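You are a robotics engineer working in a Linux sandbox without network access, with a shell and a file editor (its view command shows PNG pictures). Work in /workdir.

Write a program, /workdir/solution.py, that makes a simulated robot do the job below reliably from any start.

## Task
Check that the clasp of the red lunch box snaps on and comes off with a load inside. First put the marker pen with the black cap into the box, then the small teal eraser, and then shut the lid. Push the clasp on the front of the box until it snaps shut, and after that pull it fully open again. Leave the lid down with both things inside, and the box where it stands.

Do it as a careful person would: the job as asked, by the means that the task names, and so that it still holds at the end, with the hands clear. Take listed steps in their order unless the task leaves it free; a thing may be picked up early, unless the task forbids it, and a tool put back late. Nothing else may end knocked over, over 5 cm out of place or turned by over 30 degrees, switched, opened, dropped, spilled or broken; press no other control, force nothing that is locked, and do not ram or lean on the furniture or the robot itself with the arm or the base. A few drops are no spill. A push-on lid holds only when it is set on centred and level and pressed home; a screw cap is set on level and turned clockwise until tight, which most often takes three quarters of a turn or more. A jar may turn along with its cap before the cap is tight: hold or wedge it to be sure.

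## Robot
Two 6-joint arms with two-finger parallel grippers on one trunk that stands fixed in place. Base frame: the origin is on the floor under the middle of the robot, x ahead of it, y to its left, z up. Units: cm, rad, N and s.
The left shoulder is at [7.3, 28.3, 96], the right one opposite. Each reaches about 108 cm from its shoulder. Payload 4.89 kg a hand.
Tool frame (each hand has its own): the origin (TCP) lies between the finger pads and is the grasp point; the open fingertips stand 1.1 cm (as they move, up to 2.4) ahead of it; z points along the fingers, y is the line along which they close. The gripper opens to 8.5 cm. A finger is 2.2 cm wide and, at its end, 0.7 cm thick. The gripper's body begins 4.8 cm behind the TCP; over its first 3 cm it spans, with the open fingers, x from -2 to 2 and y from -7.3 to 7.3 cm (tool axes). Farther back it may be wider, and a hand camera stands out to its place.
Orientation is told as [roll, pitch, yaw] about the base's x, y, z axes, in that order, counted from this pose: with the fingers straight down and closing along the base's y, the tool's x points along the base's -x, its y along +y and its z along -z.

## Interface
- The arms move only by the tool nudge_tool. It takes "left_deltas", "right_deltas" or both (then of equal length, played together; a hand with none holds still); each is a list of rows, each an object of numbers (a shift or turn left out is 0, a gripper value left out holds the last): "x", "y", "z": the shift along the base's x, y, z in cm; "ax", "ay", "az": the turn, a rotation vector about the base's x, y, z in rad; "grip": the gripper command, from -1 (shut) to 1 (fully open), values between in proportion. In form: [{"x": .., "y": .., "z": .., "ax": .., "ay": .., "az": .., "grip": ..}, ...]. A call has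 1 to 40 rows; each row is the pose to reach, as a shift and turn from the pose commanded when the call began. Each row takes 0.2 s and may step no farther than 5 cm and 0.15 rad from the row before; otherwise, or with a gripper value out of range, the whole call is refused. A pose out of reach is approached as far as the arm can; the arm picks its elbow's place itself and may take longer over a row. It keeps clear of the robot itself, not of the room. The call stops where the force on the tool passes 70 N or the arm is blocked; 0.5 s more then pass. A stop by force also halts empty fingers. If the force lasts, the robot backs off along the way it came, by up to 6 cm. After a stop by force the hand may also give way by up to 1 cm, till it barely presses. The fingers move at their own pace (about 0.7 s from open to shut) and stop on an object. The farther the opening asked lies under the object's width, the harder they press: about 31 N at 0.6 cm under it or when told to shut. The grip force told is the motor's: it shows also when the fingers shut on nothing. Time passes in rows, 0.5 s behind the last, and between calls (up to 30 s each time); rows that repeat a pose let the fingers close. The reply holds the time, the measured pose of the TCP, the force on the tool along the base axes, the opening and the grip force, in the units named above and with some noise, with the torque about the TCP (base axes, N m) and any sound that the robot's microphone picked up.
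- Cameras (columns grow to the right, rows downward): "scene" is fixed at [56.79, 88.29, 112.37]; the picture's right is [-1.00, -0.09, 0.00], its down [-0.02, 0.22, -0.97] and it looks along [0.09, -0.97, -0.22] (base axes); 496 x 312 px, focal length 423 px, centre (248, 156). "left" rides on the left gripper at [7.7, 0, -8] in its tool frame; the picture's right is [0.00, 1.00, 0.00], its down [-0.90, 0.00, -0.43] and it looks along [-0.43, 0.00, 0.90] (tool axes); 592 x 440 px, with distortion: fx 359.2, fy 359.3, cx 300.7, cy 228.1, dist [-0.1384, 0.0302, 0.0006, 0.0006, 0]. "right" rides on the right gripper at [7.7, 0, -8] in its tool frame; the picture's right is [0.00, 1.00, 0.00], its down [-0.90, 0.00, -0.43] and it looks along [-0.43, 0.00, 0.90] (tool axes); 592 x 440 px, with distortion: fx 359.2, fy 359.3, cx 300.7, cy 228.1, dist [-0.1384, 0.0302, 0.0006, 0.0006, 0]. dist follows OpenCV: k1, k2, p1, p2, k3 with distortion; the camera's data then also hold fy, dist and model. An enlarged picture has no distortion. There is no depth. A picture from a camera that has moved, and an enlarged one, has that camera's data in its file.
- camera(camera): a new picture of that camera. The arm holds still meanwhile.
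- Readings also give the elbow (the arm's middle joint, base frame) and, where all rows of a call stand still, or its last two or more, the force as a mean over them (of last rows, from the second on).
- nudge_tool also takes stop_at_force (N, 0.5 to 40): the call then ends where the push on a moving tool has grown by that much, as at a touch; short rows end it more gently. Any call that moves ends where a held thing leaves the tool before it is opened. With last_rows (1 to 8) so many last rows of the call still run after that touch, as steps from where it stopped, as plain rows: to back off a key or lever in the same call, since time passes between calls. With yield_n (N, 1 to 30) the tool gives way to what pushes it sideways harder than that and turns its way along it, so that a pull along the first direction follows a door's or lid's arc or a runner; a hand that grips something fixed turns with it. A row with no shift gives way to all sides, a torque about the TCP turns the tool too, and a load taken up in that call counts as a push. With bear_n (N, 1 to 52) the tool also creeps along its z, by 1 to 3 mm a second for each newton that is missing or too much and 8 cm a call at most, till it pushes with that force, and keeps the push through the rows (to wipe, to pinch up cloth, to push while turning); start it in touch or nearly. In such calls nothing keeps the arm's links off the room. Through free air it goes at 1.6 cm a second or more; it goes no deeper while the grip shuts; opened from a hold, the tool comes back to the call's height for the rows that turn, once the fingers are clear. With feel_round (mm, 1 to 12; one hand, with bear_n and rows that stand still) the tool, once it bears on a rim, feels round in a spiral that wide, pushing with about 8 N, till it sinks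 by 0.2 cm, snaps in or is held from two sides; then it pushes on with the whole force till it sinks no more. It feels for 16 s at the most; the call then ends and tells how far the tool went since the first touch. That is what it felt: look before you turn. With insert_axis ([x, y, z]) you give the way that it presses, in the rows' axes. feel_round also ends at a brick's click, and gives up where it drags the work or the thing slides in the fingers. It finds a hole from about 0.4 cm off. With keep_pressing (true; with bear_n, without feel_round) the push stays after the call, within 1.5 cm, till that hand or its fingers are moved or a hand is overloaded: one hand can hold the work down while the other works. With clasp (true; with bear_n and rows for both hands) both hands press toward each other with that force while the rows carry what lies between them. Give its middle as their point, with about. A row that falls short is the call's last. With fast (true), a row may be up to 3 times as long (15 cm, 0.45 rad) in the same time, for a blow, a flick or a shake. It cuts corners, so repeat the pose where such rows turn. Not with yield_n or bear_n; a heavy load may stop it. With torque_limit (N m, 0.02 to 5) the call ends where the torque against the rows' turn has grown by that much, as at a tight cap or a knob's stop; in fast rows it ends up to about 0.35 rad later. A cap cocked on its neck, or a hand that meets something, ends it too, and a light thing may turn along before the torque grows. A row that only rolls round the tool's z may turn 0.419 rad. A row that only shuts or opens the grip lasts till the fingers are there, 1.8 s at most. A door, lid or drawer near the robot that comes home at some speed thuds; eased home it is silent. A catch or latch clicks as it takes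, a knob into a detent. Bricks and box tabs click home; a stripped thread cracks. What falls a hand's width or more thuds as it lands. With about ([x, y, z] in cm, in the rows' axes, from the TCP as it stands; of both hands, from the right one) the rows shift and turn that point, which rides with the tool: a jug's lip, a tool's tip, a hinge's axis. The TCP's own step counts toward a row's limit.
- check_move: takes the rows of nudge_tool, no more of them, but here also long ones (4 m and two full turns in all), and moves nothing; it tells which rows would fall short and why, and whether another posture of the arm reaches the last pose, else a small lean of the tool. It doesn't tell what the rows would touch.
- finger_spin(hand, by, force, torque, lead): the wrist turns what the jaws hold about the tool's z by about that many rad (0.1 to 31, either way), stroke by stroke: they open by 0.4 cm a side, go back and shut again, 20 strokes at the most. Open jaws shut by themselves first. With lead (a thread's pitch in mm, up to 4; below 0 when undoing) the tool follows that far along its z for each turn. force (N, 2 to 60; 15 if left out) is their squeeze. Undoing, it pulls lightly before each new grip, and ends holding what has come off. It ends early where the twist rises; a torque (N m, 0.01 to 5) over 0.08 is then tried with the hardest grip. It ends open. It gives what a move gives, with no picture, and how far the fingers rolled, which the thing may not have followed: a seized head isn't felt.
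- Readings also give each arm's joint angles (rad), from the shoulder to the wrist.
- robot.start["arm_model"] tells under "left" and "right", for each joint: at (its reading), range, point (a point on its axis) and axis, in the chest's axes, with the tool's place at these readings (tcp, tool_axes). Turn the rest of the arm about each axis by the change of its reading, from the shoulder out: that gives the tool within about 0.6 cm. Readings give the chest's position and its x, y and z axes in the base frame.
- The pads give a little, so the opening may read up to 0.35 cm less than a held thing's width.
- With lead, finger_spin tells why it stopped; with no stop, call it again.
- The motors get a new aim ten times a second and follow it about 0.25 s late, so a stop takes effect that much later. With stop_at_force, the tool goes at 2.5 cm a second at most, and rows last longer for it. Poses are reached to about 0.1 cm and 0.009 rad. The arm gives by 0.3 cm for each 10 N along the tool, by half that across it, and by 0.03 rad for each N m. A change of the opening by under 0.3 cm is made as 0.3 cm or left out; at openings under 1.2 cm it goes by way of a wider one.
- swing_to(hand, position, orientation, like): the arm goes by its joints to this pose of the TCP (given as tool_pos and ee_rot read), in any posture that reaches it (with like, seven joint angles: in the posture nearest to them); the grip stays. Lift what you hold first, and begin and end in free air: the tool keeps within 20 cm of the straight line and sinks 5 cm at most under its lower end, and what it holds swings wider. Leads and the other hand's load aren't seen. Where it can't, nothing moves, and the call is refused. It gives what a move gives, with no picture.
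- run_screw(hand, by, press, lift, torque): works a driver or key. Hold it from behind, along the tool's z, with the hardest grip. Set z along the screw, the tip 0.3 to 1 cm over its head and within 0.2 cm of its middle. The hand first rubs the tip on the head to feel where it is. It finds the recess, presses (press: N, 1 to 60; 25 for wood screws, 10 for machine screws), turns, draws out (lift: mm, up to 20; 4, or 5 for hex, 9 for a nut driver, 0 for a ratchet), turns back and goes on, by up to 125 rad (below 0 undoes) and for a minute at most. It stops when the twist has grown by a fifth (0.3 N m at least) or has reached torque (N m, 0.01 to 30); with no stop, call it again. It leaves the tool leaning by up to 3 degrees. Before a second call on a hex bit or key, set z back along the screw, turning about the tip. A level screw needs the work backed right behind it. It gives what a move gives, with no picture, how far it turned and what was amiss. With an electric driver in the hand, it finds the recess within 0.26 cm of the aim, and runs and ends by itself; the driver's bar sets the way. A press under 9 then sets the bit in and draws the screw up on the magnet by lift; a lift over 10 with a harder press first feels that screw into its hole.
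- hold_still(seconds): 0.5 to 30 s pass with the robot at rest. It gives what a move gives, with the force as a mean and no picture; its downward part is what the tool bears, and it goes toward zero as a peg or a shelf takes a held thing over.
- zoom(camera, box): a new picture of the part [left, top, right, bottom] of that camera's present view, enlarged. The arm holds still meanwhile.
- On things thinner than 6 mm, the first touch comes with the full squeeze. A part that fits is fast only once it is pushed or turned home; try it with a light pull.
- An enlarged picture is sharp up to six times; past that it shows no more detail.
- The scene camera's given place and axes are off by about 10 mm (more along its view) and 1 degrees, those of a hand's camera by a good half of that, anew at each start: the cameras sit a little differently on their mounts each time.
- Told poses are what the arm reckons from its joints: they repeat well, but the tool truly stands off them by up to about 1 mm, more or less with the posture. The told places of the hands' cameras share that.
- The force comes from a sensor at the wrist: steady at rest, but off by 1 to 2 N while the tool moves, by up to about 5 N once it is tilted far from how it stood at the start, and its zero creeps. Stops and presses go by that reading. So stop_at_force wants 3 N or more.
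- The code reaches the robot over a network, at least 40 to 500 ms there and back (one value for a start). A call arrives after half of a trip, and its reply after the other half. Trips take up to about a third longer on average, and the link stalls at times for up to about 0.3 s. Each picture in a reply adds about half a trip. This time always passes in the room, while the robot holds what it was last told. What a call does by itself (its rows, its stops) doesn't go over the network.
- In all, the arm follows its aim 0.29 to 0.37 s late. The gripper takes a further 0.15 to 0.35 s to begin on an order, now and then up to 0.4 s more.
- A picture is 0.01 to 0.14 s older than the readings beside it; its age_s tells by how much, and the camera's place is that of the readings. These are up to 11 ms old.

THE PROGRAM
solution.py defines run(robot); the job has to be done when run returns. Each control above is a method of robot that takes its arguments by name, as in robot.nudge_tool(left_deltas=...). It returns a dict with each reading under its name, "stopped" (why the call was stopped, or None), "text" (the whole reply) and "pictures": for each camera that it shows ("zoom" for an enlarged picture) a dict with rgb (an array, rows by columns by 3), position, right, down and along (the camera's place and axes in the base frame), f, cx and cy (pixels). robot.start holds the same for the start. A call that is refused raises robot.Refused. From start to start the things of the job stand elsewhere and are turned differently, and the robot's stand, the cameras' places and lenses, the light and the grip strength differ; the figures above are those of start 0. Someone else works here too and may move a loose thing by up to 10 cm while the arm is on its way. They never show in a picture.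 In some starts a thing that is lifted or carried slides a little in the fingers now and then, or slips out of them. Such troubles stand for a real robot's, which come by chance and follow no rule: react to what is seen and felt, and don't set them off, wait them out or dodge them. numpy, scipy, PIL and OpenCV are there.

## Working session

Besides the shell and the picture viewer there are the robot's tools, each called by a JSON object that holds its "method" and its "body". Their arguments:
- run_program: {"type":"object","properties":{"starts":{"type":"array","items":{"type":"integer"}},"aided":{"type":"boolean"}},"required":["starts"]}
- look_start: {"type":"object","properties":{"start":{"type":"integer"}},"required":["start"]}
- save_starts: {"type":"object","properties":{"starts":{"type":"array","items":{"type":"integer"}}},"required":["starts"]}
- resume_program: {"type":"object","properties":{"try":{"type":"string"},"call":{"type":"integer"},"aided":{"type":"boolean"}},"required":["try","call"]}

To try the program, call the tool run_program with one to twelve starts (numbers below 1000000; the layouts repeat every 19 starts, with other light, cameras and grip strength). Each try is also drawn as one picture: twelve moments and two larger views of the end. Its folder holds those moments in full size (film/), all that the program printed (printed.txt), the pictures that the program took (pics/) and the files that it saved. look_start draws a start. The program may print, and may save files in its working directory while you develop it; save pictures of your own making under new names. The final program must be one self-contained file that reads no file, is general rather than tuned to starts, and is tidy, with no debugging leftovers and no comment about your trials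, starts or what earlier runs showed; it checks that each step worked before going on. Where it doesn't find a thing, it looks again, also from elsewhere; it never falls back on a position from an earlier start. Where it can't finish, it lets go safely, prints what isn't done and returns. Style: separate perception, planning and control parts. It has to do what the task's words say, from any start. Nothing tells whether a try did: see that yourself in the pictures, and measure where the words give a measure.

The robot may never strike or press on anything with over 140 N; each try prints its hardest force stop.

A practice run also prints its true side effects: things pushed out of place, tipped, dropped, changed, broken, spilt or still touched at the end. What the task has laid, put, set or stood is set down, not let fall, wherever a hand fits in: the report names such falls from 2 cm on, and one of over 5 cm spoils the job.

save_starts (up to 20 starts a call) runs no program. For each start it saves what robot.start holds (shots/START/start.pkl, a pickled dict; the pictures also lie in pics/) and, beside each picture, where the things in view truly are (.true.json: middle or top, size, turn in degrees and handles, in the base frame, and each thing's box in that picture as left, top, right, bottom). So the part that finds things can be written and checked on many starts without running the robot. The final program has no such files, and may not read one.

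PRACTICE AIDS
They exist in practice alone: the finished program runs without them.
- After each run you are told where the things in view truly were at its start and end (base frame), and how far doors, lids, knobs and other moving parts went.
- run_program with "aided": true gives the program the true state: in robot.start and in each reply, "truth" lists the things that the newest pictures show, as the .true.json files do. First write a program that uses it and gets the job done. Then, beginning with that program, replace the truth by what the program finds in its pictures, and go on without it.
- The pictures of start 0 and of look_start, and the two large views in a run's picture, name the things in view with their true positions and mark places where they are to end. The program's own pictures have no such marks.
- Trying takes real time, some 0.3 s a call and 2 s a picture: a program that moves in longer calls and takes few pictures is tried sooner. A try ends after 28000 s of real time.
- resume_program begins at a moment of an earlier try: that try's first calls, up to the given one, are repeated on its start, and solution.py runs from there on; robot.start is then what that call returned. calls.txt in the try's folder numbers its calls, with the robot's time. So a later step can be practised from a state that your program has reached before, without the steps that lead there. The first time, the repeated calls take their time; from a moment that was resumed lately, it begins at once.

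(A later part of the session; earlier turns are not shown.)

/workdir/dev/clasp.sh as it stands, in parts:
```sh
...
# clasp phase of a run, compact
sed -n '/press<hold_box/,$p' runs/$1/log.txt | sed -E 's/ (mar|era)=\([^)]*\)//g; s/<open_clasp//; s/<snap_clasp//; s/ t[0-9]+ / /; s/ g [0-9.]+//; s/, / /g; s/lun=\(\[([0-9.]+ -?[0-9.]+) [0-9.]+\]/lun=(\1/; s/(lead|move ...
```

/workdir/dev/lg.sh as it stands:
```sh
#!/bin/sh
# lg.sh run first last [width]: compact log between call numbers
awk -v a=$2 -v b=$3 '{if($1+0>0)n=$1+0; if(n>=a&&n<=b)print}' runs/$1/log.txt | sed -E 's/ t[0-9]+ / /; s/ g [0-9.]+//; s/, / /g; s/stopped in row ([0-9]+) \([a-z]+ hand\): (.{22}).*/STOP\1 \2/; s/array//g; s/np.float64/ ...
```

{"method": "run_program", "body": {"starts": [38,39,40,41,42,43,44,45,46,48,54,56], "aided": true}}

```text
start 38: the program ran to its end; ended at 338 s after 143 calls; force stops 0; side effects: none; picture: runs/019_start38/film.png
truly, at the start (base frame, cm): marker pen middle [83.6, -9.1, 76.9], turned 56.0 degrees; lunch box middle [76.1, 21.5, 78.1], turned -100.0 degrees; eraser middle [68.1, -13.6, 76.6], turned 170.0 degrees; lunch box lid middle [87.1, 19.5, 87.0], turned to 105.0 degrees (shut 0.0, open 105.0); lunch box clasp middle [67.5, 23.1, 78.8], turned to 70.1 degrees (shut 0.0, open 80.0)
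truly, at the end (base frame, cm): marker pen middle [78.5, 20.4, 77.3], turned 80.0 degrees; lunch box middle [76.5, 21.4, 78.1], turned -101.0 degrees; eraser middle [74.2, 22.1, 77.0], turned -101.0 degrees; lunch box lid middle [76.3, 21.4, 82.7], turned to -0.0 degrees (shut 0.0, open 105.0); lunch box clasp middle [68.0, 23.0, 78.5], turned to 80.0 degrees (shut 0.0, open 80.0)
truly, parts that move: lunch box lid turns from 0 (shut) to 105 (open) degrees: 105 at the start, -0 to 105 on the way, -0 at the end; lunch box clasp turns from 0 (shut) to 80 (open) degrees: 70.1 at the start, -0 to 80 on the way, 80 at the end; near lid side flap turns from 90 (shut) to 0 (open) degrees: 31.9 at the start, 31.9 to 31.9 on the way, 31.9 at the end; near lid corner tab turns from 90 (shut) to 0 (open) degrees: 41.9 at the start, 41.9 to 41.9 on the way, 41.9 at the end; near back hook tab turns from 90 (shut) to 0 (open) degrees: 62 at the start, 62 to 62 on the way, 62 at the end; near end wall turns from 90 (shut) to 0 (open) degrees: 38 at the start, 38 to 38 on the way, 38 at the end; near front hook tab turns from 90 (shut) to 0 (open) degrees: 20 at the start, 18 to 36 on the way, 36 at the end; front wall turns from 90 (shut) to 0 (open) degrees: 52 at the start, 13 to 52 on the way, 13 at the end
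Done: both things are in the box, the lid is down, and the clasp snapped shut and is open again.

start 39: the program ran to its end; ended at 261 s after 95 calls; force stops 0; side effects: none; picture: runs/019_start39/film.png
truly, at the start (base frame, cm): marker pen middle [82.9, -7.2, 76.9], turned -109.0 degrees; lunch box middle [73.3, 21.6, 78.1], turned -99.0 degrees; eraser middle [69.0, -23.0, 76.6], turned 64.0 degrees; lunch box lid middle [84.4, 19.9, 87.0], turned to 105.0 degrees (shut 0.0, open 105.0); lunch box clasp middle [64.7, 22.9, 78.8], turned to 70.1 degrees (shut 0.0, open 80.0)
truly, at the end (base frame, cm): marker pen middle [75.5, 20.6, 77.2], turned -99.0 degrees; lunch box middle [73.3, 21.6, 78.2], turned -99.0 degrees; eraser middle [71.0, 21.7, 77.0], turned 82.0 degrees; lunch box lid middle [73.5, 21.6, 83.8], turned to 8.9 degrees (shut 0.0, open 105.0); lunch box clasp middle [64.7, 22.9, 78.8], turned to 70.2 degrees (shut 0.0, open 80.0)
truly, parts that move: lunch box lid turns from 0 (shut) to 105 (open) degrees: 105 at the start, 8.9 to 105 on the way, 8.9 at the end; lunch box clasp turns from 0 (shut) to 80 (open) degrees: 70.1 at the start, 70.1 to 70.2 on the way, 70.2 at the end; near lid corner tab turns from 90 (shut) to 0 (open) degrees: 41.9 at the start, 41.9 to 41.9 on the way, 41.9 at the end; near lid side flap turns from 90 (shut) to 0 (open) degrees: 31.9 at the start, 31.9 to 31.9 on the way, 31.9 at the end; near end wall turns from 90 (shut) to 0 (open) degrees: 38 at the start, 38 to 38 on the way, 38 at the end; near back hook tab turns from 90 (shut) to 0 (open) degrees: 62 at the start, 62 to 62 on the way, 62 at the end; front wall turns from 90 (shut) to 0 (open) degrees: 52 at the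 start, 13 to 52 on the way, 13 at the end; near front hook tab turns from 90 (shut) to 0 (open) degrees: 20 at the start, 20 to 20 on the way, 20 at the end
Stopped: the lid did not shut. Not done: shut the lid; snap the clasp shut; pull the clasp fully open.

start 40: the program ran to its end; ended at 304 s after 132 calls; force stops 0; side effects: none; picture: runs/019_start40/film.png
truly, at the start (base frame, cm): marker pen middle [79.9, -10.8, 76.9], turned 158.0 degrees; lunch box middle [75.9, 33.1, 78.1], turned -86.0 degrees; eraser middle [68.2, -9.2, 76.6], turned -24.0 degrees; lunch box lid middle [87.1, 34.0, 87.0], turned to 105.0 degrees (shut 0.0, open 105.0); lunch box clasp middle [67.2, 32.4, 78.8], turned to 70.1 degrees (shut 0.0, open 80.0)
truly, at the end (base frame, cm): marker pen middle [78.4, 33.9, 77.3], turned 95.0 degrees; lunch box middle [76.2, 33.1, 78.1], turned -86.0 degrees; eraser middle [74.0, 33.2, 77.0], turned -85.0 degrees; lunch box lid middle [76.0, 33.1, 82.7], turned to -0.0 degrees (shut 0.0, open 105.0); lunch box clasp middle [67.6, 32.4, 78.5], turned to 80.0 degrees (shut 0.0, open 80.0)
truly, parts that move: lunch box lid turns from 0 (shut) to 105 (open) degrees: 105 at the start, -0 to 105 on the way, -0 at the end; lunch box clasp turns from 0 (shut) to 80 (open) degrees: 70.1 at the start, -0 to 80 on the way, 80 at the end; near lid side flap turns from 90 (shut) to 0 (open) degrees: 31.9 at the start, 31.9 to 31.9 on the way, 31.9 at the end; near lid corner tab turns from 90 (shut) to 0 (open) degrees: 41.9 at the start, 0 to 41.9 on the way, 0 at the end; near front hook tab turns from 90 (shut) to 0 (open) degrees: 20 at the start, 20 to 36 on the way, 36 at the end; near end wall turns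 from 90 (shut) to 0 (open) degrees: 38 at the start, 32 to 38 on the way, 32 at the end; near back hook tab turns from 90 (shut) to 0 (open) degrees: 62 at the start, 62 to 62 on the way, 62 at the end; front wall turns from 90 (shut) to 0 (open) degrees: 52 at the start, -0.1 to 52 on the way, -0.1 at the end
Done: both things are in the box, the lid is down, and the clasp snapped shut and is open again.

start 41: the program ran to its end; ended at 307 s after 139 calls; force stops 0; side effects: none; picture: runs/019_start41/film.png
truly, at the start (base frame, cm): marker pen middle [85.1, -20.0, 76.9], turned 124.0 degrees; lunch box middle [80.1, 7.7, 78.2], turned -94.0 degrees; eraser middle [65.7, -30.3, 76.6], turned -78.0 degrees; lunch box lid middle [91.3, 6.9, 87.0], turned to 105.0 degrees (shut 0.0, open 105.0); lunch box clasp middle [71.4, 8.3, 78.8], turned to 70.1 degrees (shut 0.0, open 80.0); charging plug middle [85.8, -43.7, 76.4], turned -154.0 degrees
truly, at the end (base frame, cm): marker pen middle [82.1, 7.0, 77.3], turned -94.0 degrees; lunch box middle [80.3, 7.6, 78.2], turned -94.0 degrees; eraser middle [78.0, 8.1, 77.0], turned -94.0 degrees; lunch box lid middle [80.0, 7.7, 82.7], turned to -0.0 degrees (shut 0.0, open 105.0); lunch box clasp middle [71.6, 8.3, 78.5], turned to 80.0 degrees (shut 0.0, open 80.0)
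truly, parts that move: lunch box lid turns from 0 (shut) to 105 (open) degrees: 105 at the start, -0 to 105 on the way, -0 at the end; lunch box clasp turns from 0 (shut) to 80 (open) degrees: 70.1 at the start, -0 to 80 on the way, 80 at the end; near lid corner tab turns from 90 (shut) to 0 (open) degrees: 41.9 at the start, 0 to 41.9 on the way, 41.9 at the end; near lid side flap turns from 90 (shut) to 0 (open) degrees: 31.9 at the start, 31.9 to 31.9 on the way, 31.9 at the end; near front hook tab turns from 90 (shut) to 0 (open) degrees: 20 at the start, 20 to 20 on the way, 20 at the end; near end wall turns from 90 (shut) to 0 (open) degrees: 38 at the start, 38 to 38 on the way, 38 at the end; front wall turns from 90 (shut) to 0 (open) degrees: 52 at the start, 13 to 52 on the way, 13 at the end; back wall turns from 90 (shut) to 0 (open) degrees: 0.3 at the start, 0.3 to 0.3 on the way, 0.3 at the end
Done: both things are in the box, the lid is down, and the clasp snapped shut and is open again.

start 42: the program ran to its end; ended at 295 s after 129 calls; force stops 0; side effects: none; picture: runs/019_start42/film.png
truly, at the start (base frame, cm): marker pen middle [78.4, -22.1, 76.9], turned 8.0 degrees; lunch box middle [70.0, 15.0, 78.1], turned -90.0 degrees; eraser middle [66.6, -26.2, 76.6], turned 91.0 degrees; lunch box lid middle [81.2, 15.0, 87.0], turned to 105.0 degrees (shut 0.0, open 105.0); lunch box clasp middle [61.3, 15.0, 78.8], turned to 70.1 degrees (shut 0.0, open 80.0)
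truly, at the end (base frame, cm): marker pen middle [72.7, 14.5, 77.3], turned 89.0 degrees; lunch box middle [70.7, 14.9, 78.1], turned -90.0 degrees; eraser middle [68.3, 14.7, 77.0], turned 90.0 degrees; lunch box lid middle [70.4, 14.9, 82.7], turned to -0.0 degrees (shut 0.0, open 105.0); lunch box clasp middle [62.0, 14.9, 78.5], turned to 80.0 degrees (shut 0.0, open 80.0)
truly, parts that move: lunch box lid turns from 0 (shut) to 105 (open) degrees: 105 at the start, -0 to 105 on the way, -0 at the end; lunch box clasp turns from 0 (shut) to 80 (open) degrees: 70.1 at the start, -0 to 80 on the way, 80 at the end; near front hook tab turns from 90 (shut) to 0 (open) degrees: 20 at the start, 20 to 36 on the way, 36 at the end; near end wall turns from 90 (shut) to 0 (open) degrees: 38 at the start, 38 to 38 on the way, 38 at the end; near lid corner tab turns from 90 (shut) to 0 (open) degrees: 41.9 at the start, 0 to 41.9 on the way, 41.9 at the end; near lid side flap turns from 90 (shut) to 0 (open) degrees: 31.9 at the start, 31.9 to 31.9 on the way, 31.9 at the end; near back hook tab turns from 90 (shut) to 0 (open) degrees: 62 at the start, 62 to 62 on the way, 62 at the end; tuck flap turns from 90 (shut) to 0 (open) degrees: 0 at the start, 0 to 0 on the way, 0 at the end
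Done: both things are in the box, the lid is down, and the clasp snapped shut and is open again.

start 43: the program ran to its end; ended at 316 s after 139 calls; force stops 0; side effects: none; picture: runs/019_start43/film.png
truly, at the start (base frame, cm): marker pen middle [71.8, -12.9, 76.9], turned -162.0 degrees; lunch box middle [68.1, 23.1, 78.1], turned -85.0 degrees; eraser middle [75.8, -24.0, 76.6], turned 33.0 degrees; lunch box lid middle [79.2, 24.2, 87.0], turned to 105.0 degrees (shut 0.0, open 105.0); lunch box clasp middle [59.4, 22.3, 78.8], turned to 70.1 degrees (shut 0.0, open 80.0)
truly, at the end (base frame, cm): marker pen middle [70.3, 23.4, 77.3], turned -84.0 degrees; lunch box middle [68.4, 23.0, 78.1], turned -85.0 degrees; eraser middle [66.2, 22.5, 77.0], turned 95.0 degrees; lunch box lid middle [68.2, 23.0, 82.7], turned to -0.0 degrees (shut 0.0, open 105.0); lunch box clasp middle [59.8, 22.2, 78.5], turned to 80.0 degrees (shut 0.0, open 80.0)
truly, parts that move: lunch box lid turns from 0 (shut) to 105 (open) degrees: 105 at the start, -0 to 105 on the way, -0 at the end; lunch box clasp turns from 0 (shut) to 80 (open) degrees: 70.1 at the start, -0 to 80 on the way, 80 at the end; near front hook tab turns from 90 (shut) to 0 (open) degrees: 20 at the start, 20 to 20 on the way, 20 at the end; near lid corner tab turns from 90 (shut) to 0 (open) degrees: 41.9 at the start, 41.9 to 41.9 on the way, 41.9 at the end; near lid side flap turns from 90 (shut) to 0 (open) degrees: 31.9 at the start, 31.9 to 31.9 on the way, 31.9 at the end; near back hook tab turns from 90 (shut) to 0 (open) degrees: 62 at the start, 62 to 62 on the way, 62 at the end; near end wall turns from 90 (shut) to 0 (open) degrees: 38 at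 the start, 38 to 38 on the way, 38 at the end; front wall turns from 90 (shut) to 0 (open) degrees: 52 at the start, -0.1 to 52 on the way, -0.1 at the end
Done: both things are in the box, the lid is down, and the clasp snapped shut and is open again.

start 44: the program ran to its end; ended at 298 s after 139 calls; force stops 0; side effects: none; picture: runs/019_start44/film.png
truly, at the start (base frame, cm): marker pen middle [71.5, -18.2, 76.9], turned -18.0 degrees; lunch box middle [70.0, 15.0, 78.1], turned -90.0 degrees; eraser middle [66.0, -6.5, 76.6], turned -108.0 degrees; lunch box lid middle [81.2, 15.0, 87.0], turned to 105.0 degrees (shut 0.0, open 105.0); lunch box clasp middle [61.3, 15.0, 78.8], turned to 70.1 degrees (shut 0.0, open 80.0)
truly, at the end (base frame, cm): marker pen middle [72.5, 15.3, 77.3], turned -90.0 degrees; lunch box middle [70.7, 14.9, 78.1], turned -90.0 degrees; eraser middle [68.2, 15.0, 77.0], turned -91.0 degrees; lunch box lid middle [70.4, 14.9, 82.7], turned to -0.0 degrees (shut 0.0, open 105.0); lunch box clasp middle [62.0, 14.9, 78.5], turned to 80.0 degrees (shut 0.0, open 80.0)
truly, parts that move: lunch box lid turns from 0 (shut) to 105 (open) degrees: 105 at the start, -0 to 105 on the way, -0 at the end; lunch box clasp turns from 0 (shut) to 80 (open) degrees: 70.1 at the start, -0 to 80 on the way, 80 at the end; near front hook tab turns from 90 (shut) to 0 (open) degrees: 20 at the start, 20 to 36 on the way, 36 at the end; near end wall turns from 90 (shut) to 0 (open) degrees: 38 at the start, 38 to 38 on the way, 38 at the end; near lid corner tab turns from 90 (shut) to 0 (open) degrees: 41.9 at the start, 41.9 to 41.9 on the way, 41.9 at the end; near lid side flap turns from 90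 (shut) to 0 (open) degrees: 31.9 at the start, 31.9 to 31.9 on the way, 31.9 at the end; near back hook tab turns from 90 (shut) to 0 (open) degrees: 62 at the start, 62 to 62 on the way, 62 at the end; near lid corner tab turns from 90 (shut) to 0 (open) degrees: 41.9 at the start, 41.9 to 41.9 on the way, 41.9 at the end
Done: both things are in the box, the lid is down, and the clasp snapped shut and is open again.

start 45: the program ran to its end; ended at 316 s after 144 calls; force stops 0; side effects: none; picture: runs/019_start45/film.png
truly, at the start (base frame, cm): marker pen middle [85.3, -13.6, 76.9], turned -82.0 degrees; lunch box middle [77.9, 17.2, 78.1], turned -96.0 degrees; eraser middle [70.2, -9.6, 76.6], turned -169.0 degrees; lunch box lid middle [89.0, 16.1, 87.0], turned to 105.0 degrees (shut 0.0, open 105.0); lunch box clasp middle [69.2, 18.1, 78.8], turned to 70.1 degrees (shut 0.0, open 80.0)
truly, at the end (base frame, cm): marker pen middle [80.5, 15.9, 77.3], turned -96.0 degrees; lunch box middle [78.9, 17.1, 78.1], turned -96.0 degrees; eraser middle [76.6, 17.3, 77.0], turned -97.0 degrees; lunch box lid middle [78.6, 17.1, 82.7], turned to -0.0 degrees (shut 0.0, open 105.0); lunch box clasp middle [70.2, 18.0, 78.5], turned to 80.0 degrees (shut 0.0, open 80.0)
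truly, parts that move: lunch box lid turns from 0 (shut) to 105 (open) degrees: 105 at the start, -0 to 105 on the way, -0 at the end; lunch box clasp turns from 0 (shut) to 80 (open) degrees: 70.1 at the start, -0 to 80 on the way, 80 at the end; near lid corner tab turns from 90 (shut) to 0 (open) degrees: 41.9 at the start, 41.9 to 41.9 on the way, 41.9 at the end; near front hook tab turns from 90 (shut) to 0 (open) degrees: 20 at the start, 20 to 20 on the way, 20 at the end; near end wall turns from 90 (shut) to 0 (open) degrees: 38 at the start, 38 to 38 on the way, 38 at the end; near back hook tab turns from 90 (shut) to 0 (open) degrees: 62 at the start, 62 to 62 on the way, 62 at the end; front wall turns from 90 (shut) to 0 (open) degrees: 52 at the start, 13 to 52 on the way, 13 at the end; near lid side flap turns from 90 (shut) to 0 (open) degrees: 31.9 at the start, 31.9 to 31.9 on the way, 31.9 at the end
Done: both things are in the box, the lid is down, and the clasp snapped shut and is open again.

start 46: the program ran to its end; ended at 379 s after 152 calls; force stops 0; side effects: none; picture: runs/019_start46/film.png
truly, at the start (base frame, cm): marker pen middle [76.6, -16.6, 76.9], turned 167.0 degrees; lunch box middle [73.1, 30.7, 78.1], turned -84.0 degrees; eraser middle [89.7, 4.2, 76.6], turned 73.0 degrees; lunch box lid middle [84.2, 31.9, 87.0], turned to 105.0 degrees (shut 0.0, open 105.0); lunch box clasp middle [64.5, 29.7, 78.8], turned to 70.1 degrees (shut 0.0, open 80.0)
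truly, at the end (base frame, cm): marker pen middle [75.8, 31.3, 77.3], turned 97.0 degrees; lunch box middle [73.7, 30.6, 78.1], turned -84.0 degrees; eraser middle [71.5, 30.1, 77.0], turned 96.0 degrees; lunch box lid middle [73.4, 30.6, 82.7], turned to -0.0 degrees (shut 0.0, open 105.0); lunch box clasp middle [65.1, 29.7, 78.5], turned to 80.0 degrees (shut 0.0, open 80.0)
truly, parts that move: lunch box lid turns from 0 (shut) to 105 (open) degrees: 105 at the start, -0 to 105 on the way, -0 at the end; lunch box clasp turns from 0 (shut) to 80 (open) degrees: 70.1 at the start, -0 to 80 on the way, 80 at the end; near front hook tab turns from 90 (shut) to 0 (open) degrees: 20 at the start, 20 to 36 on the way, 36 at the end; near end wall turns from 90 (shut) to 0 (open) degrees: 38 at the start, 32 to 38 on the way, 32 at the end; near lid corner tab turns from 90 (shut) to 0 (open) degrees: 41.9 at the start, 0 to 41.9 on the way, 0 at the end; near lid side flap turns from 90 (shut) to 0 (open) degrees: 31.9 at the start, 31.9 to 31.9 on the way, 31.9 at the end; near back hook tab turns from 90 (shut) to 0 (open) degrees: 62 at the start, 62 to 62 on the way, 62 at the end; near lid corner tab turns from 90 (shut) to 0 (open) degrees: 41.9 at the start, 41.9 to 41.9 on the way, 41.9 at the end
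Done: both things are in the box, the lid is down, and the clasp snapped shut and is open again.

start 48: the program ran to its end; ended at 338 s after 145 calls; force stops 0; side effects: none; picture: runs/019_start48/film.png
truly, at the start (base frame, cm): marker pen middle [80.0, -11.9, 76.9], turned 89.0 degrees; lunch box middle [74.0, 28.4, 78.1], turned -82.0 degrees; eraser middle [64.7, -12.9, 76.6], turned -65.0 degrees; lunch box lid middle [85.1, 29.9, 87.0], turned to 105.0 degrees (shut 0.0, open 105.0); lunch box clasp middle [65.4, 27.2, 78.8], turned to 70.1 degrees (shut 0.0, open 80.0)
truly, at the end (base frame, cm): marker pen middle [76.7, 28.5, 77.3], turned 98.0 degrees; lunch box middle [74.6, 28.4, 78.1], turned -82.0 degrees; eraser middle [72.6, 28.4, 77.0], turned -81.0 degrees; lunch box lid middle [74.4, 28.4, 82.7], turned to -0.0 degrees (shut 0.0, open 105.0); lunch box clasp middle [66.0, 27.3, 78.5], turned to 80.0 degrees (shut 0.0, open 80.0)
truly, parts that move: lunch box lid turns from 0 (shut) to 105 (open) degrees: 105 at the start, -0 to 105 on the way, -0 at the end; lunch box clasp turns from 0 (shut) to 80 (open) degrees: 70.1 at the start, -0 to 80 on the way, 80 at the end; near lid corner tab turns from 90 (shut) to 0 (open) degrees: 41.9 at the start, 0 to 41.9 on the way, 0 at the end; near lid side flap turns from 90 (shut) to 0 (open) degrees: 31.9 at the start, 31.9 to 31.9 on the way, 31.9 at the end; near front hook tab turns from 90 (shut) to 0 (open) degrees: 20 at the start, 20 to 36 on the way, 36 at the end; near end wall turns from 90 (shut) to 0 (open) degrees: 38 at the start, 38 to 38 on the way, 38 at the end; near back hook tab turns from 90 (shut) to 0 (open) degrees: 62 at the start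, 62 to 62 on the way, 62 at the end; front wall turns from 90 (shut) to 0 (open) degrees: 52 at the start, -0.1 to 52 on the way, -0.1 at the end
Done: both things are in the box, the lid is down, and the clasp snapped shut and is open again.

start 54: the program ran to its end; ended at 305 s after 144 calls; force stops 0; side effects: none; picture: runs/019_start54/film.png
truly, at the start (base frame, cm): marker pen middle [83.9, -14.1, 76.9], turned 88.0 degrees; lunch box middle [74.8, 25.1, 78.1], turned -101.0 degrees; eraser middle [70.4, -14.3, 76.6], turned -167.0 degrees; lunch box lid middle [85.8, 22.9, 87.0], turned to 105.0 degrees (shut 0.0, open 105.0); lunch box clasp middle [66.3, 26.8, 78.8], turned to 70.1 degrees (shut 0.0, open 80.0)
truly, at the end (base frame, cm): marker pen middle [76.9, 23.5, 77.3], turned 79.0 degrees; lunch box middle [75.1, 25.1, 78.1], turned -101.0 degrees; eraser middle [73.0, 25.9, 77.0], turned -100.0 degrees; lunch box lid middle [74.8, 25.1, 82.7], turned to -0.0 degrees (shut 0.0, open 105.0); lunch box clasp middle [66.6, 26.8, 78.5], turned to 80.0 degrees (shut 0.0, open 80.0)
truly, parts that move: lunch box lid turns from 0 (shut) to 105 (open) degrees: 105 at the start, -0 to 105 on the way, -0 at the end; lunch box clasp turns from 0 (shut) to 80 (open) degrees: 70.1 at the start, -0 to 80 on the way, 80 at the end; near front hook tab turns from 90 (shut) to 0 (open) degrees: 20 at the start, 20 to 36 on the way, 36 at the end; near lid side flap turns from 90 (shut) to 0 (open) degrees: 31.9 at the start, 31.9 to 31.9 on the way, 31.9 at the end; near back hook tab turns from 90 (shut) to 0 (open) degrees: 62 at the start, 62 to 62 on the way, 62 at the end; near end wall turns from 90 (shut)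 to 0 (open) degrees: 38 at the start, 38 to 38 on the way, 38 at the end; near lid corner tab turns from 90 (shut) to 0 (open) degrees: 41.9 at the start, 0 to 41.9 on the way, 41.9 at the end; front wall turns from 90 (shut) to 0 (open) degrees: 52 at the start, -0.1 to 52 on the way, -0.1 at the end
Done: both things are in the box, the lid is down, and the clasp snapped shut and is open again.

start 56: the program ran to its end; ended at 378 s after 164 calls; force stops 0; side effects: none; picture: runs/019_start56/film.png
truly, at the start (base frame, cm): marker pen middle [76.6, -16.7, 76.9], turned 176.0 degrees; lunch box middle [66.9, 23.8, 78.1], turned -94.0 degrees; eraser middle [82.2, 11.6, 76.6], turned 61.0 degrees; lunch box lid middle [78.1, 23.1, 87.0], turned to 105.0 degrees (shut 0.0, open 105.0); lunch box clasp middle [58.2, 24.4, 78.8], turned to 70.1 degrees (shut 0.0, open 80.0)
truly, at the end (base frame, cm): marker pen middle [69.3, 24.0, 77.3], turned 86.0 degrees; lunch box middle [67.2, 23.8, 78.1], turned -94.0 degrees; eraser middle [64.8, 23.9, 77.0], turned 88.0 degrees; lunch box lid middle [66.9, 23.8, 82.7], turned to -0.0 degrees (shut 0.0, open 105.0); lunch box clasp middle [58.5, 24.3, 78.5], turned to 80.0 degrees (shut 0.0, open 80.0)
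truly, parts that move: lunch box lid turns from 0 (shut) to 105 (open) degrees: 105 at the start, -0 to 105 on the way, -0 at the end; lunch box clasp turns from 0 (shut) to 80 (open) degrees: 70.1 at the start, -0 to 80 on the way, 80 at the end; near front hook tab turns from 90 (shut) to 0 (open) degrees: 20 at the start, 18 to 36 on the way, 18 at the end; near lid side flap turns from 90 (shut) to 0 (open) degrees: 31.9 at the start, 31.9 to 31.9 on the way, 31.9 at the end; near back hook tab turns from 90 (shut) to 0 (open) degrees: 62 at the start, 62 to 62 on the way, 62 at the end; near end wall turns from 90 (shut) to 0 (open) degrees: 38 at the start, 38 to 38 on the way, 38 at the end; near lid corner tab turns from 90 (shut) to 0 (open) degrees: 41.9 at the start, 0 to 41.9 on the way, 0 at the end; front wall turns from 90 (shut) to 0 (open) degrees: 52 at the start, -0.1 to 52 on the way, -0.1 at the end
Done: both things are in the box, the lid is down, and the clasp snapped shut and is open again.
```

```bash
cd /workdir; python dev/events.py '019*' | cut -c1-260; grep -n "shut_lid" runs/019_start39/log.txt | head -1; dev/lg.sh 019_start39 48 75 250
```

```text
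019_start38 push 11 pull 5 
019_start39 push 0 pull 0 23:feel<pick_up mar moved [7.6, -5.3, -0.1] tilt162 tcpz78; Traceback Traceback (most recent call la
019_start40 push 7 pull 5 
019_start41 push 6 pull 7 
019_start42 push 14 pull 2 
019_start43 push 8 pull 6 
019_start44 push 14 pull 11 
019_start45 push 18 pull 10 
019_start46 push 12 pull 8 39:feel<pick_up era moved [-8.1, 2.2, 0.0] tilt0 tcpz79
019_start48 push 18 pull 11 
019_start54 push 9 pull 6 
019_start56 push 2 pull 9 23:feel<pick_up mar moved [-4.7, 7.5, 0.0] tilt18 tcpz78
106:62 t159 move<travel<shut_lid l 16 [85.51, 19.71, 98.24] F [0.1, 0.1, 0.0] w 6.05 
48 move<pick_up<put_in r 4 [68.93 -23.01 78.7] F [-0.4 -0.1 0.1] w 4.41 
49 set_opening<pick_up<put_in r 1 [68.93 -23.01 78.68] F [-0.5 -0.4 -0.1] w 2.2 
50 move<pick_up<put_in r 4 [68.98 -23.03 81.7] F [-0.6 -0.2 -0.4] w 2.2 era=([69.0 -23.0 79.6] 64.0 0)
51 move<lay_down<put_in r 25 [71.11 21.45 85.0] F [-0.4 -0.3 0.0] w 2.2 era=([71.1 21.5 82.9] 81.0 0)
52 camera right 
 * measure_box ('v052r' ('err' ([-0.07 0.11 0.49 0. ]))) 0.1s
53 move<lay_down<put_in r 2 [70.9 21.62 85.01] F [-0.2 -0.4 0.1] w 2.2 era=([70.9 21.7 82.9] 82.0 0)
54 feel<lay_down<put_in r 24 [70.97 21.62 79.09] F [-0.7 0.5 1.3] w 2.2 lun=([73.3 21.6 78.1] -99.0 0) era=([71.0 21.7 77.0] 82.0 0) STOP22 the force on the tool 
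55 set_opening<lay_down<put_in r 1 [70.97 21.62 79.1] F [-0.4 0.1 0.4] w 3.39 
56 move<lay_down<put_in r 7 [70.9 21.66 85.08] F [-0.3 0.4 0.3] w 3.39 
57 move<lay_down<put_in r 3 [70.62 19.39 89.86] F [-0.4 0.3 0.4] w 4.41 
58 camera right 
 * find_item ('v058r' 'eraser' ('err' ([ 0.05 0.51 -0.49]) -0.3) 1.92) 0.0s
 * find_item ('v058r' 'eraser' ('err' ([ 0.03 0.2 -0.09]) -0.3) 1.93) 0.0s
 * sight_item ('inside' True) 0.0s
59 move<travel<rest r 22 [43.98 -41.97 113.97] F [0.1 -0.1 0.3] w 4.41 
60 move<views_of<inspect_box l 12 [69.29 22.25 104.08] F [-0.4 -0.2 0.3] w 8.5 
61 camera left 
 * measure_box ('v061l' ('err' ([ 0.15 0.01 -0.32 0. ]))) 0.1s
 * find_item ('v061l' 'marker pen' ('err' ([ 0.44 -0.15 -0.39]) 0.8) 1.65) 0.2s
 * find_item ('v061l' 'marker pen' ('err' ([ 0.26 -0.12 0.01]) 0.5) 1.61) 0.1s
 * sight_item ('inside' True) 0.3s
 * find_item ('v061l' 'eraser' ('err' ([ 0.48 -0.11 -0.49]) -0.9) 1.84) 0.0s
 * find_item ('v061l' 'eraser' ('err' ([ 0.36 -0.08 -0.09]) -0.3) 1.87) 0.0s
 * sight_item ('inside' True) 0.0s
62 move<travel<shut_lid l 16 [85.51 19.71 98.24] F [0.1 0.1 0.0] w 6.05 
63 move<shut_lid l 6 [85.55 19.73 91.72] F [0.3 0.1 0.3] w 6.05 
64 lead<shut_lid l 32 [68.18 22.45 85.27] F [-0.6 1.3 1.2] w 6.05 lun=([73.3 21.6 78.2] -99.0 0) lid=8.9 clasp=70.2
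65 lead<shut_lid l 9 [66.16 22.77 85.5] F [-0.3 1.3 1.3] w 6.05 
66 move<shut_lid l 4 [63.2 23.24 93.56] F [-0.1 1.2 0.8] w 6.05 
67 move<travel<rest l 16 [49.22 36.88 108.41] F [-0.5 -0.5 -0.3] w 6.05 
68 move<travel<rest l 7 [43.99 42.04 113.99] F [0.1 0.0 -0.1] w 6.05 
69 move<views_of<inspect_box r 20 [66.01 18.66 104.08] F [-0.2 -0.7 -0.1] w 8.5 
70 camera right 
 * measure_box ('v070r' ('err' ([-0.04 -0.09 -0.16 -0.57]))) 0.1s
71 move<travel<rest r 20 [44.0 -42.05 113.99] F [0.1 0.9 -0.2] w 8.5 
72 move<travel<shut_lid l 16 [59.54 27.98 94.73] F [-0.8 0.6 0.1] w 6.05 
73 move<travel<shut_lid l 7 [65.35 22.73 87.45] F [-0.6 1.4 1.4] w 6.05 
74 move<shut_lid l 4 [67.96 22.34 85.24] F [-0.4 1.3 1.0] w 6.05 
75 lead<shut_lid l 17 [67.95 22.34 85.24] F [-0.5 1.4 1.0] w 6.05 
```

View /workdir/runs/019_start39/film.png

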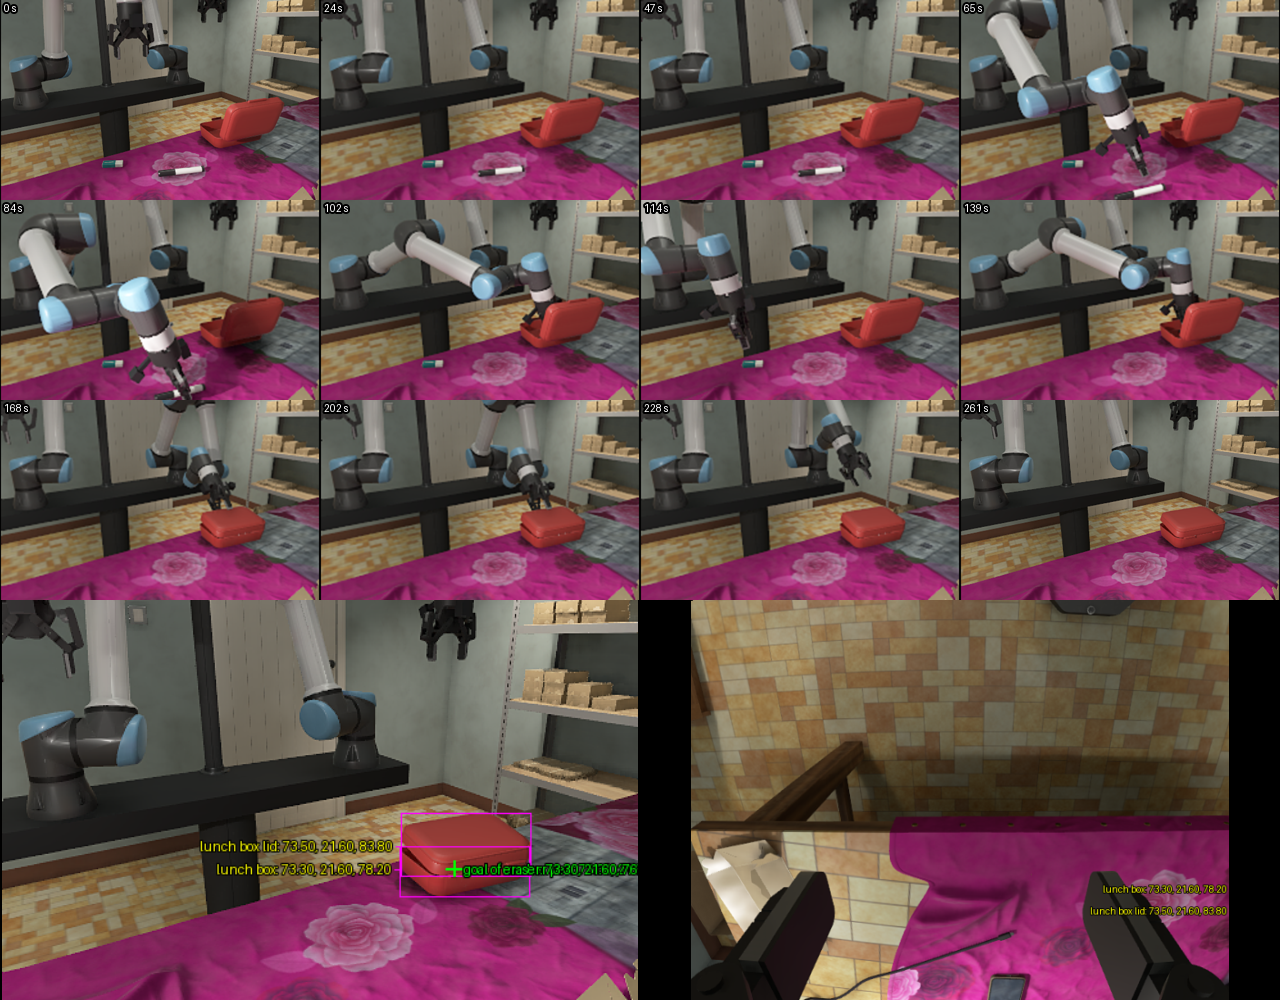

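```bash
cd /workdir; for d in runs/015_* runs/019_*; do echo "$(basename $d) $(grep -E 'lead<shut_lid' $d/log.txt | head -2 | sed -E 's/.*F (\[[^]]*\]) w [0-9.]+/\1/; s/(mar|era)=\([^)]*\)//g; s/clasp=[0-9.]+//' | tr '\n' '|')"; done
```

```text
015_start10 
015_start11 [1.4, 0.5, 3.4]  lun=([70.0, 20.0, 78.2], -90.0, 0) lid=9.0 |[2.5, 0.9, 2.6]  lun=([70.0, 20.0, 78.1], -90.0, 0) lid=-0.0 heard: click|
015_start12 [-1.9, -1.0, 1.5]  lun=([77.8, 22.2, 78.2], -91.0, 0) lid=9.1 |[-1.9, -0.7, 1.1]  lun=([77.8, 22.2, 78.1], -91.0, 0) lid=-0.0 heard: click|
015_start13 [0.3, -0.4, 0.5]   lun=([76.0, 14.5, 78.2], -90.0, 0) lid=8.9 |[0.3, -1.1, 0.5]  lun=([76.0, 14.5, 78.1], -90.0, 0) lid=-0.0 heard: click|
015_start14 [-1.6, -1.3, -1.9]  lun=([71.7, 20.4, 78.2], -101.0, 0) lid=8.5 |[-1.2, -1.1, -1.9]  lun=([71.7, 20.4, 78.1], -101.0, 0) lid=-0.0 heard: click|
015_start15 [2.0, 0.3, -0.9]  lid=8.5 |[1.3, 0.6, -1.2]  lid=-0.0 heard: click|
015_start16 [0.7, -0.3, -2.9]  lun=([74.8, 25.1, 78.2], -101.0, 0) lid=8.5 |[1.3, 0.2, -2.1]  lun=([74.8, 25.1, 78.1], -101.0, 0) lid=-0.0 heard: click|
015_start17 [-0.4, 0.6, -0.1]  lun=([64.6, 12.0, 78.2], -77.0, 0)  lid=8.6 |[0.3, 1.7, -0.5]  lun=([64.6, 12.0, 78.1], -77.0, 0) lid=-0.0 heard: click|
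015_start18 
015_start22 [0.0, -0.5, -1.3]  lid=8.9 |[0.5, -0.6, -1.6]  lid=-0.0 heard: click|
015_start8 [-2.1, -2.5, 2.7]   lun=([73.1, 30.7, 78.2], -83.0, 0) lid=9.2 |[-1.6, -2.7, 2.5]  lun=([73.1, 30.7, 78.1], -83.0, 0) lid=-0.0 heard: click|
015_start9 [-1.7, 0.8, 0.8]  lun=([66.4, 29.6, 78.2], -81.0, 0) lid=8.6 |[-1.9, 0.0, 0.8]  lun=([66.4, 29.6, 78.1], -81.0, 0) lid=-0.0 heard: click|
019_start38 [-1.7, 0.6, -0.8]  lun=([76.1, 21.5, 78.2], -100.0, 0) lid=8.6 |[-0.7, 0.0, -0.8]  lun=([76.1, 21.5, 78.1], -100.0, 0) lid=-0.0 heard: click|
019_start39 [-0.6, 1.3, 1.2]  lun=([73.3, 21.6, 78.2], -99.0, 0) lid=8.9 |[-0.3, 1.3, 1.3] |
019_start40 [-0.7, 1.4, -0.2]  lun=([75.9, 33.1, 78.2], -86.0, 0) lid=9.5 |[0.1, 1.1, -0.4]  lun=([75.9, 33.1, 78.1], -86.0, 0) lid=-0.0 heard: click|
019_start41 [2.8, 2.3, -0.4]  lid=9.4 |[3.8, 2.7, -0.2]  lid=-0.0 heard: click|
019_start42 [0.8, -0.9, 0.1]  lun=([70.0, 15.0, 78.2], -90.0, 0) lid=9.1 |[1.2, -1.4, 0.0]  lun=([70.0, 15.0, 78.1], -90.0, 0) lid=-0.0 heard: click|
019_start43 [1.2, -0.2, 1.5]   lun=([68.1, 23.1, 78.2], -85.0, 0) lid=9.1 |[1.9, 0.0, 0.8]  lun=([68.1, 23.1, 78.1], -85.0, 0) lid=-0.0 heard: click|
019_start44 [-0.3, -0.9, -1.4]  lun=([70.0, 15.0, 78.2], -90.0, 0) lid=9.0 |[0.4, -1.1, -1.2]  lun=([70.0, 15.0, 78.1], -90.0, 0) lid=-0.0 heard: click|
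019_start45 [-1.3, -0.4, -0.4]   lun=([77.9, 17.2, 78.2], -96.0, 0) lid=9.0 |[-0.3, -0.1, -0.3]  lun=([77.9, 17.2, 78.1], -96.0, 0) lid=-0.0 heard: click|
019_start46 [-1.9, 0.3, 0.0]  lun=([73.1, 30.7, 78.2], -84.0, 0) lid=8.9 |[-1.1, 0.1, 0.1]  lun=([73.1, 30.7, 78.1], -84.0, 0) lid=-0.0 heard: click|
019_start48 [-0.3, 0.0, -1.6]  lun=([74.0, 28.4, 78.2], -82.0, 0) lid=9.1 |[0.0, 0.5, -1.9]  lun=([74.0, 28.4, 78.1], -82.0, 0) lid=-0.0 heard: click|
019_start54 [0.7, 0.5, 3.2]  lun=([74.8, 25.1, 78.2], -101.0, 0) lid=9.1 |[1.5, 0.6, 2.8]  lun=([74.8, 25.1, 78.1], -101.0, 0) lid=-0.0 heard: click|
019_start56 [0.4, 0.7, 0.5]  lun=([66.9, 23.8, 78.2], -94.0, 0) lid=8.8 |[1.1, 0.6, 0.4]  lun=([66.9, 23.8, 78.1], -94.0, 0) lid=-0.0 heard: click|
```

```bash
cd /workdir; for s in 48 44; do grep -E "thumb_off|lay_clasp|stands" runs/019_start$s/log.txt | sed -E 's/ (mar|era|lun)=\([^)]*\)//g; s/<open_clasp//; s/ t[0-9]+ / /; s/ g [0-9.]+//; s/, / /g; s/oF \[[^]]*\]//' | cut -c1-150; done; grep -h stands runs/019_*/log.txt | tr '\n' ' ' | sed 's/ \* clasp_stands_out//g; s/0.0s//g; s/np\.//g; s/  */ /g'
```

```text
116 move<thumb_off r 9 [65.69 27.16 84.8] F [0.7 -1.8 1.1] w 0.0  [74.49 28.33] 
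117 lead<press<thumb_off r 3 [65.64 27.23 84.6] F [0.5 -2.1 1.4] w 0.0  [74.5 28.33] 
118 lead<press<thumb_off r 3 [65.69 27.21 84.41] F [0.6 -1.7 1.5] w 0.0  [74.5 28.33] 
119 lead<press<thumb_off r 3 [65.65 27.22 84.26] F [0.0 -1.2 4.3] w 0.0  [74.51 28.33] 
120 lead<press<thumb_off r 3 [65.64 27.22 84.25] F [-0.4 -1.4 7.6] w 0.0  [74.51 28.32] 
121 lead<lean<thumb_off r 3 [65.63 27.21 84.24] F [3.0 -0.7 8.9] w 0.0  [74.51 28.32]  clasp=0.1
122 lead<lean<thumb_off r 3 [65.59 27.22 84.21] F [4.5 -2.4 11.9] w 0.0  [74.51 28.32] 
123 lead<lean<thumb_off r 3 [65.57 27.2 84.2] F [6.2 -0.4 14.9] w 0.0  [74.52 28.32]  clasp=0.2
124 lead<lean<thumb_off r 3 [65.5 27.17 84.2] F [9.0 0.0 20.3] w 0.0  [74.52 28.32]  clasp=0.3
125 lead<lean<thumb_off r 3 [65.49 27.17 84.2] F [7.8 -2.4 23.4] w 0.0  [74.52 28.32] 
126 lead<lean<thumb_off r 4 [65.47 27.16 84.19] F [11.3 -2.0 26.6] w 0.0  [74.52 28.32]  clasp=0.4
127 lead<lean<thumb_off r 3 [64.31 27.04 83.44] F [-16.5 -9.5 20.6] w 0.0  [74.52 28.32]  clasp=27.9
128 lead<thumb_off r 17 [63.06 26.87 81.63] F [-6.0 -3.2 4.5] w 0.0  [74.54 28.32]  clasp=68.8
129 lead<thumb_off r 3 [63.06 26.82 81.6] F [-0.2 -1.5 2.0] w 0.0  [74.53 28.33]  clasp=70.8
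130 move<thumb_off r 5 [62.11 26.74 83.11] F [1.0 -1.9 1.3] w 0.0  [74.53 28.33]  clasp=71.0
131 move<lay_clasp_open r 5 [64.26 27.07 84.52] F [0.2 -1.3 1.2] w 0.0  [74.53 28.33]  clasp=71.1
132 lead<lay_clasp_open r 12 [64.31 27.04 82.13] F [0.1 -1.0 1.6] w 0.0  [74.54 28.33]  clasp=75.7
133 lead<press<lay_clasp_open r 3 [64.28 27.09 81.96] F [0.0 -1.0 1.2] w 0.0  [74.55 28.33]  clasp=79.7
134 lead<press<lay_clasp_open r 3 [64.26 27.04 81.93] F [0.3 -0.2 3.7] w 0.0  [74.55 28.33]  clasp=80.0
135 lead<press<lay_clasp_open r 3 [64.27 27.04 81.92] F [-1.1 -1.9 7.7] w 0.0  [74.55 28.33] 
136 move<lay_clasp_open r 3 [64.31 27.04 83.01] F [0.7 -0.6 0.7] w 0.0  [74.55 28.33] 
   * clasp_stands_out ('v142r' np.True_) 0.0s
110 move<thumb_off r 9 [61.76 15.05 84.79] F [-0.7 -0.8 -1.0] w 0.0  [71.6 15.28] 
111 lead<press<thumb_off r 3 [61.74 15.1 84.58] F [-0.8 -1.1 -0.7] w 0.0  [71.6 15.28] 
112 lead<press<thumb_off r 3 [61.72 15.03 84.35] F [-1.3 -0.7 -0.6] w 0.0  [71.6 15.28] 
113 lead<press<thumb_off r 3 [61.71 15.07 84.27] F [-2.2 -1.0 1.7] w 0.0  [71.6 15.28] 
114 lead<press<thumb_off r 3 [61.7 15.07 84.25] F [-2.4 -1.6 4.9] w 0.0  [71.6 15.28] 
115 lead<lean<thumb_off r 3 [61.69 15.06 84.24] F [1.0 -1.3 6.7] w 0.0  [71.61 15.28]  clasp=0.1
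116 lead<lean<thumb_off r 3 [61.66 15.06 84.23] F [4.5 -1.1 10.3] w 0.0  [71.61 15.28]  clasp=0.2
117 lead<lean<thumb_off r 3 [61.64 15.04 84.22] F [6.4 0.6 13.4] w 0.0  [71.6 15.28] 
118 lead<lean<thumb_off r 3 [61.64 15.04 84.21] F [4.5 -2.0 17.4] w 0.0  [71.6 15.27] 
119 lead<lean<thumb_off r 4 [61.61 15.03 84.19] F [10.3 0.2 22.0] w 0.0  [71.6 15.27]  clasp=0.3
120 lead<lean<thumb_off r 3 [61.59 15.03 84.18] F [10.2 -0.4 25.9] w 0.0  [71.6 15.27]  clasp=0.4
121 lead<lean<thumb_off r 3 [61.59 15.02 84.18] F [11.3 -2.2 29.5] w 0.0  [71.6 15.27] 
122 lead<lean<thumb_off r 3 [60.1 15.07 83.23] F [-25.5 -5.8 20.9] w 0.0  [71.59 15.27]  clasp=34.1
123 lead<thumb_off r 17 [59.08 15.07 81.69] F [-7.3 -3.1 2.0] w 0.0  [71.61 15.27]  clasp=68.3
124 lead<thumb_off r 3 [59.07 15.07 81.7] F [-2.3 -0.5 -0.3] w 0.0  [71.62 15.27]  clasp=68.1
125 move<thumb_off r 5 [58.1 15.02 83.15] F [-0.2 -1.2 -1.0] w 0.0  [71.62 15.27]  clasp=68.2
126 move<lay_clasp_open r 5 [60.27 15.05 84.49] F [-0.7 -0.7 -1.2] w 0.0  [71.62 15.27] 
127 lead<lay_clasp_open r 12 [60.3 15.04 82.11] F [-0.6 -0.4 -0.2] w 0.0  [71.62 15.27]  clasp=76.6
128 lead<press<lay_clasp_open r 3 [60.29 15.02 81.94] F [-0.6 0.0 0.8] w 0.0  [71.63 15.26]  clasp=80.0
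129 lead<press<lay_clasp_open r 3 [60.29 15.03 81.92] F [-0.5 -2.4 4.3] w 0.0  [71.63 15.26] 
130 move<lay_clasp_open r 3 [60.26 14.98 83.02] F [-0.9 -0.5 -0.5] w 0.0  [71.63 15.26] 
   * clasp_stands_out ('v136r' np.True_) 0.0s
 ('v140r', True_) ('v129r', True_) ('v136r', True_) ('v126r', True_) ('v136r', True_) ('v136r', True_) ('v141r', True_) ('v149r', True_) ('v142r', True_) ('v141r', True_) ('v161r', True_) 
```

```bash
cd /workdir; for s in 38 42 44 45 46; do echo $s; sed -n '/lead<shut_lid/,$p' runs/019_start$s/log.txt | grep -E "measure_box|feel<hold_box" | sed -E 's/ (mar|era)=\([^)]*\)//g; s/array//; s/stopped.*//' | cut -c1-170; done
```

```text
38
   * measure_box ('v061r', ('err', ([-0.17, -0.02,  0.04,  0.  ]))) 0.1s
64 t171 feel<hold_box<raise_clasp l 20 [75.95, 21.45, 85.81] F [0.9, 0.2, 0.6] w 0.0 g 18.9  lun=([76.1, 21.5, 78.2], -100.0, 0) 
   * measure_box ('v097r', ('err', ([-0.2 ,  0.06, -0.31,  0.  ]))) 0.1s
100 t248 feel<hold_box<raise_clasp l 20 [76.26, 21.49, 85.84] F [0.2, -0.1, 0.8] w 0.0 g 18.8  lun=([76.4, 21.4, 78.2], -101.0, 0) 
   * measure_box ('v140r', ('err', ([-0.19, -0.03,  0.41,  0.  ]))) 0.1s
42
   * measure_box ('v061r', ('err', ([0.62, 0.24, 1.05, 0.  ]))) 0.1s
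64 t159 feel<hold_box<raise_clasp l 20 [70.62, 15.26, 85.79] F [0.5, 0.3, 0.9] w 0.0 g 15.0  lun=([70.0, 15.0, 78.2], -90.0, 0) 
   * measure_box ('v088r', ('err', ([0.95, 0.13, 0.87, 0.  ]))) 0.1s
91 t218 feel<hold_box<raise_clasp l 20 [71.23, 15.1, 85.78] F [0.5, 0.1, 1.5] w 0.0 g 15.1  lun=([70.3, 14.9, 78.2], -90.0, 0) 
   * measure_box ('v126r', ('err', ([0.09, 0.04, 0.1 , 0.  ]))) 0.1s
44
   * measure_box ('v060r', ('err', ([0.11, 0.01, 0.08, 0.  ]))) 0.1s
63 t152 feel<hold_box<raise_clasp l 20 [70.09, 15.03, 85.84] F [0.1, 0.2, 0.5] w 0.0 g 19.9  lun=([70.0, 15.0, 78.2], -90.0, 0) 
   * measure_box ('v095r', ('err', ([0.92, 0.41, 0.91, 0.  ]))) 0.1s
98 t220 feel<hold_box<raise_clasp l 20 [71.41, 15.33, 85.84] F [-0.3, 0.3, 0.4] w 0.0 g 19.8  lun=([70.4, 14.9, 78.2], -90.0, 0) 
   * measure_box ('v136r', ('err', ([ 0.01, -0.05,  0.37,  0.  ]))) 0.1s
45
   * measure_box ('v062r', ('err', ([ 0.1 , -0.  ,  0.41,  1.03]))) 0.1s
65 t162 feel<hold_box<raise_clasp l 20 [78.01, 17.22, 85.73] F [0.6, 0.2, 1.1] w 0.0 g 31.2  lun=([77.9, 17.2, 78.2], -96.0, 0) 
   * measure_box ('v098r', ('err', ([ 0.04, -0.  ,  0.97,  1.44]))) 0.1s
101 t234 feel<hold_box<raise_clasp l 20 [78.34, 17.13, 85.75] F [0.4, 0.6, 1.0] w 0.0 g 30.7  lun=([78.3, 17.1, 78.2], -96.0, 0) 
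   * measure_box ('v141r', ('err', ([-0.03, -0.06,  0.41,  1.58]))) 0.1s
46
   * measure_box ('v072r', ('err', ([-0.02,  0.  ,  0.13,  0.  ]))) 0.1s
75 t202 feel<hold_box<raise_clasp l 20 [73.08, 30.7, 85.86] F [0.0, -0.1, 1.3] w 0.0 g 25.4  lun=([73.1, 30.7, 78.2], -84.0, 0) 
   * measure_box ('v106r', ('err', ([-0.12, -0.06,  0.23,  0.  ]))) 0.1s
109 t282 feel<hold_box<raise_clasp l 20 [73.37, 30.67, 85.84] F [0.3, -0.1, 1.3] w 0.0 g 25.6  lun=([73.5, 30.7, 78.2], -83.0, 0) 
   * measure_box ('v149r', ('err', ([-0.1 ,  0.01,  0.33,  0.  ]))) 0.1s
```

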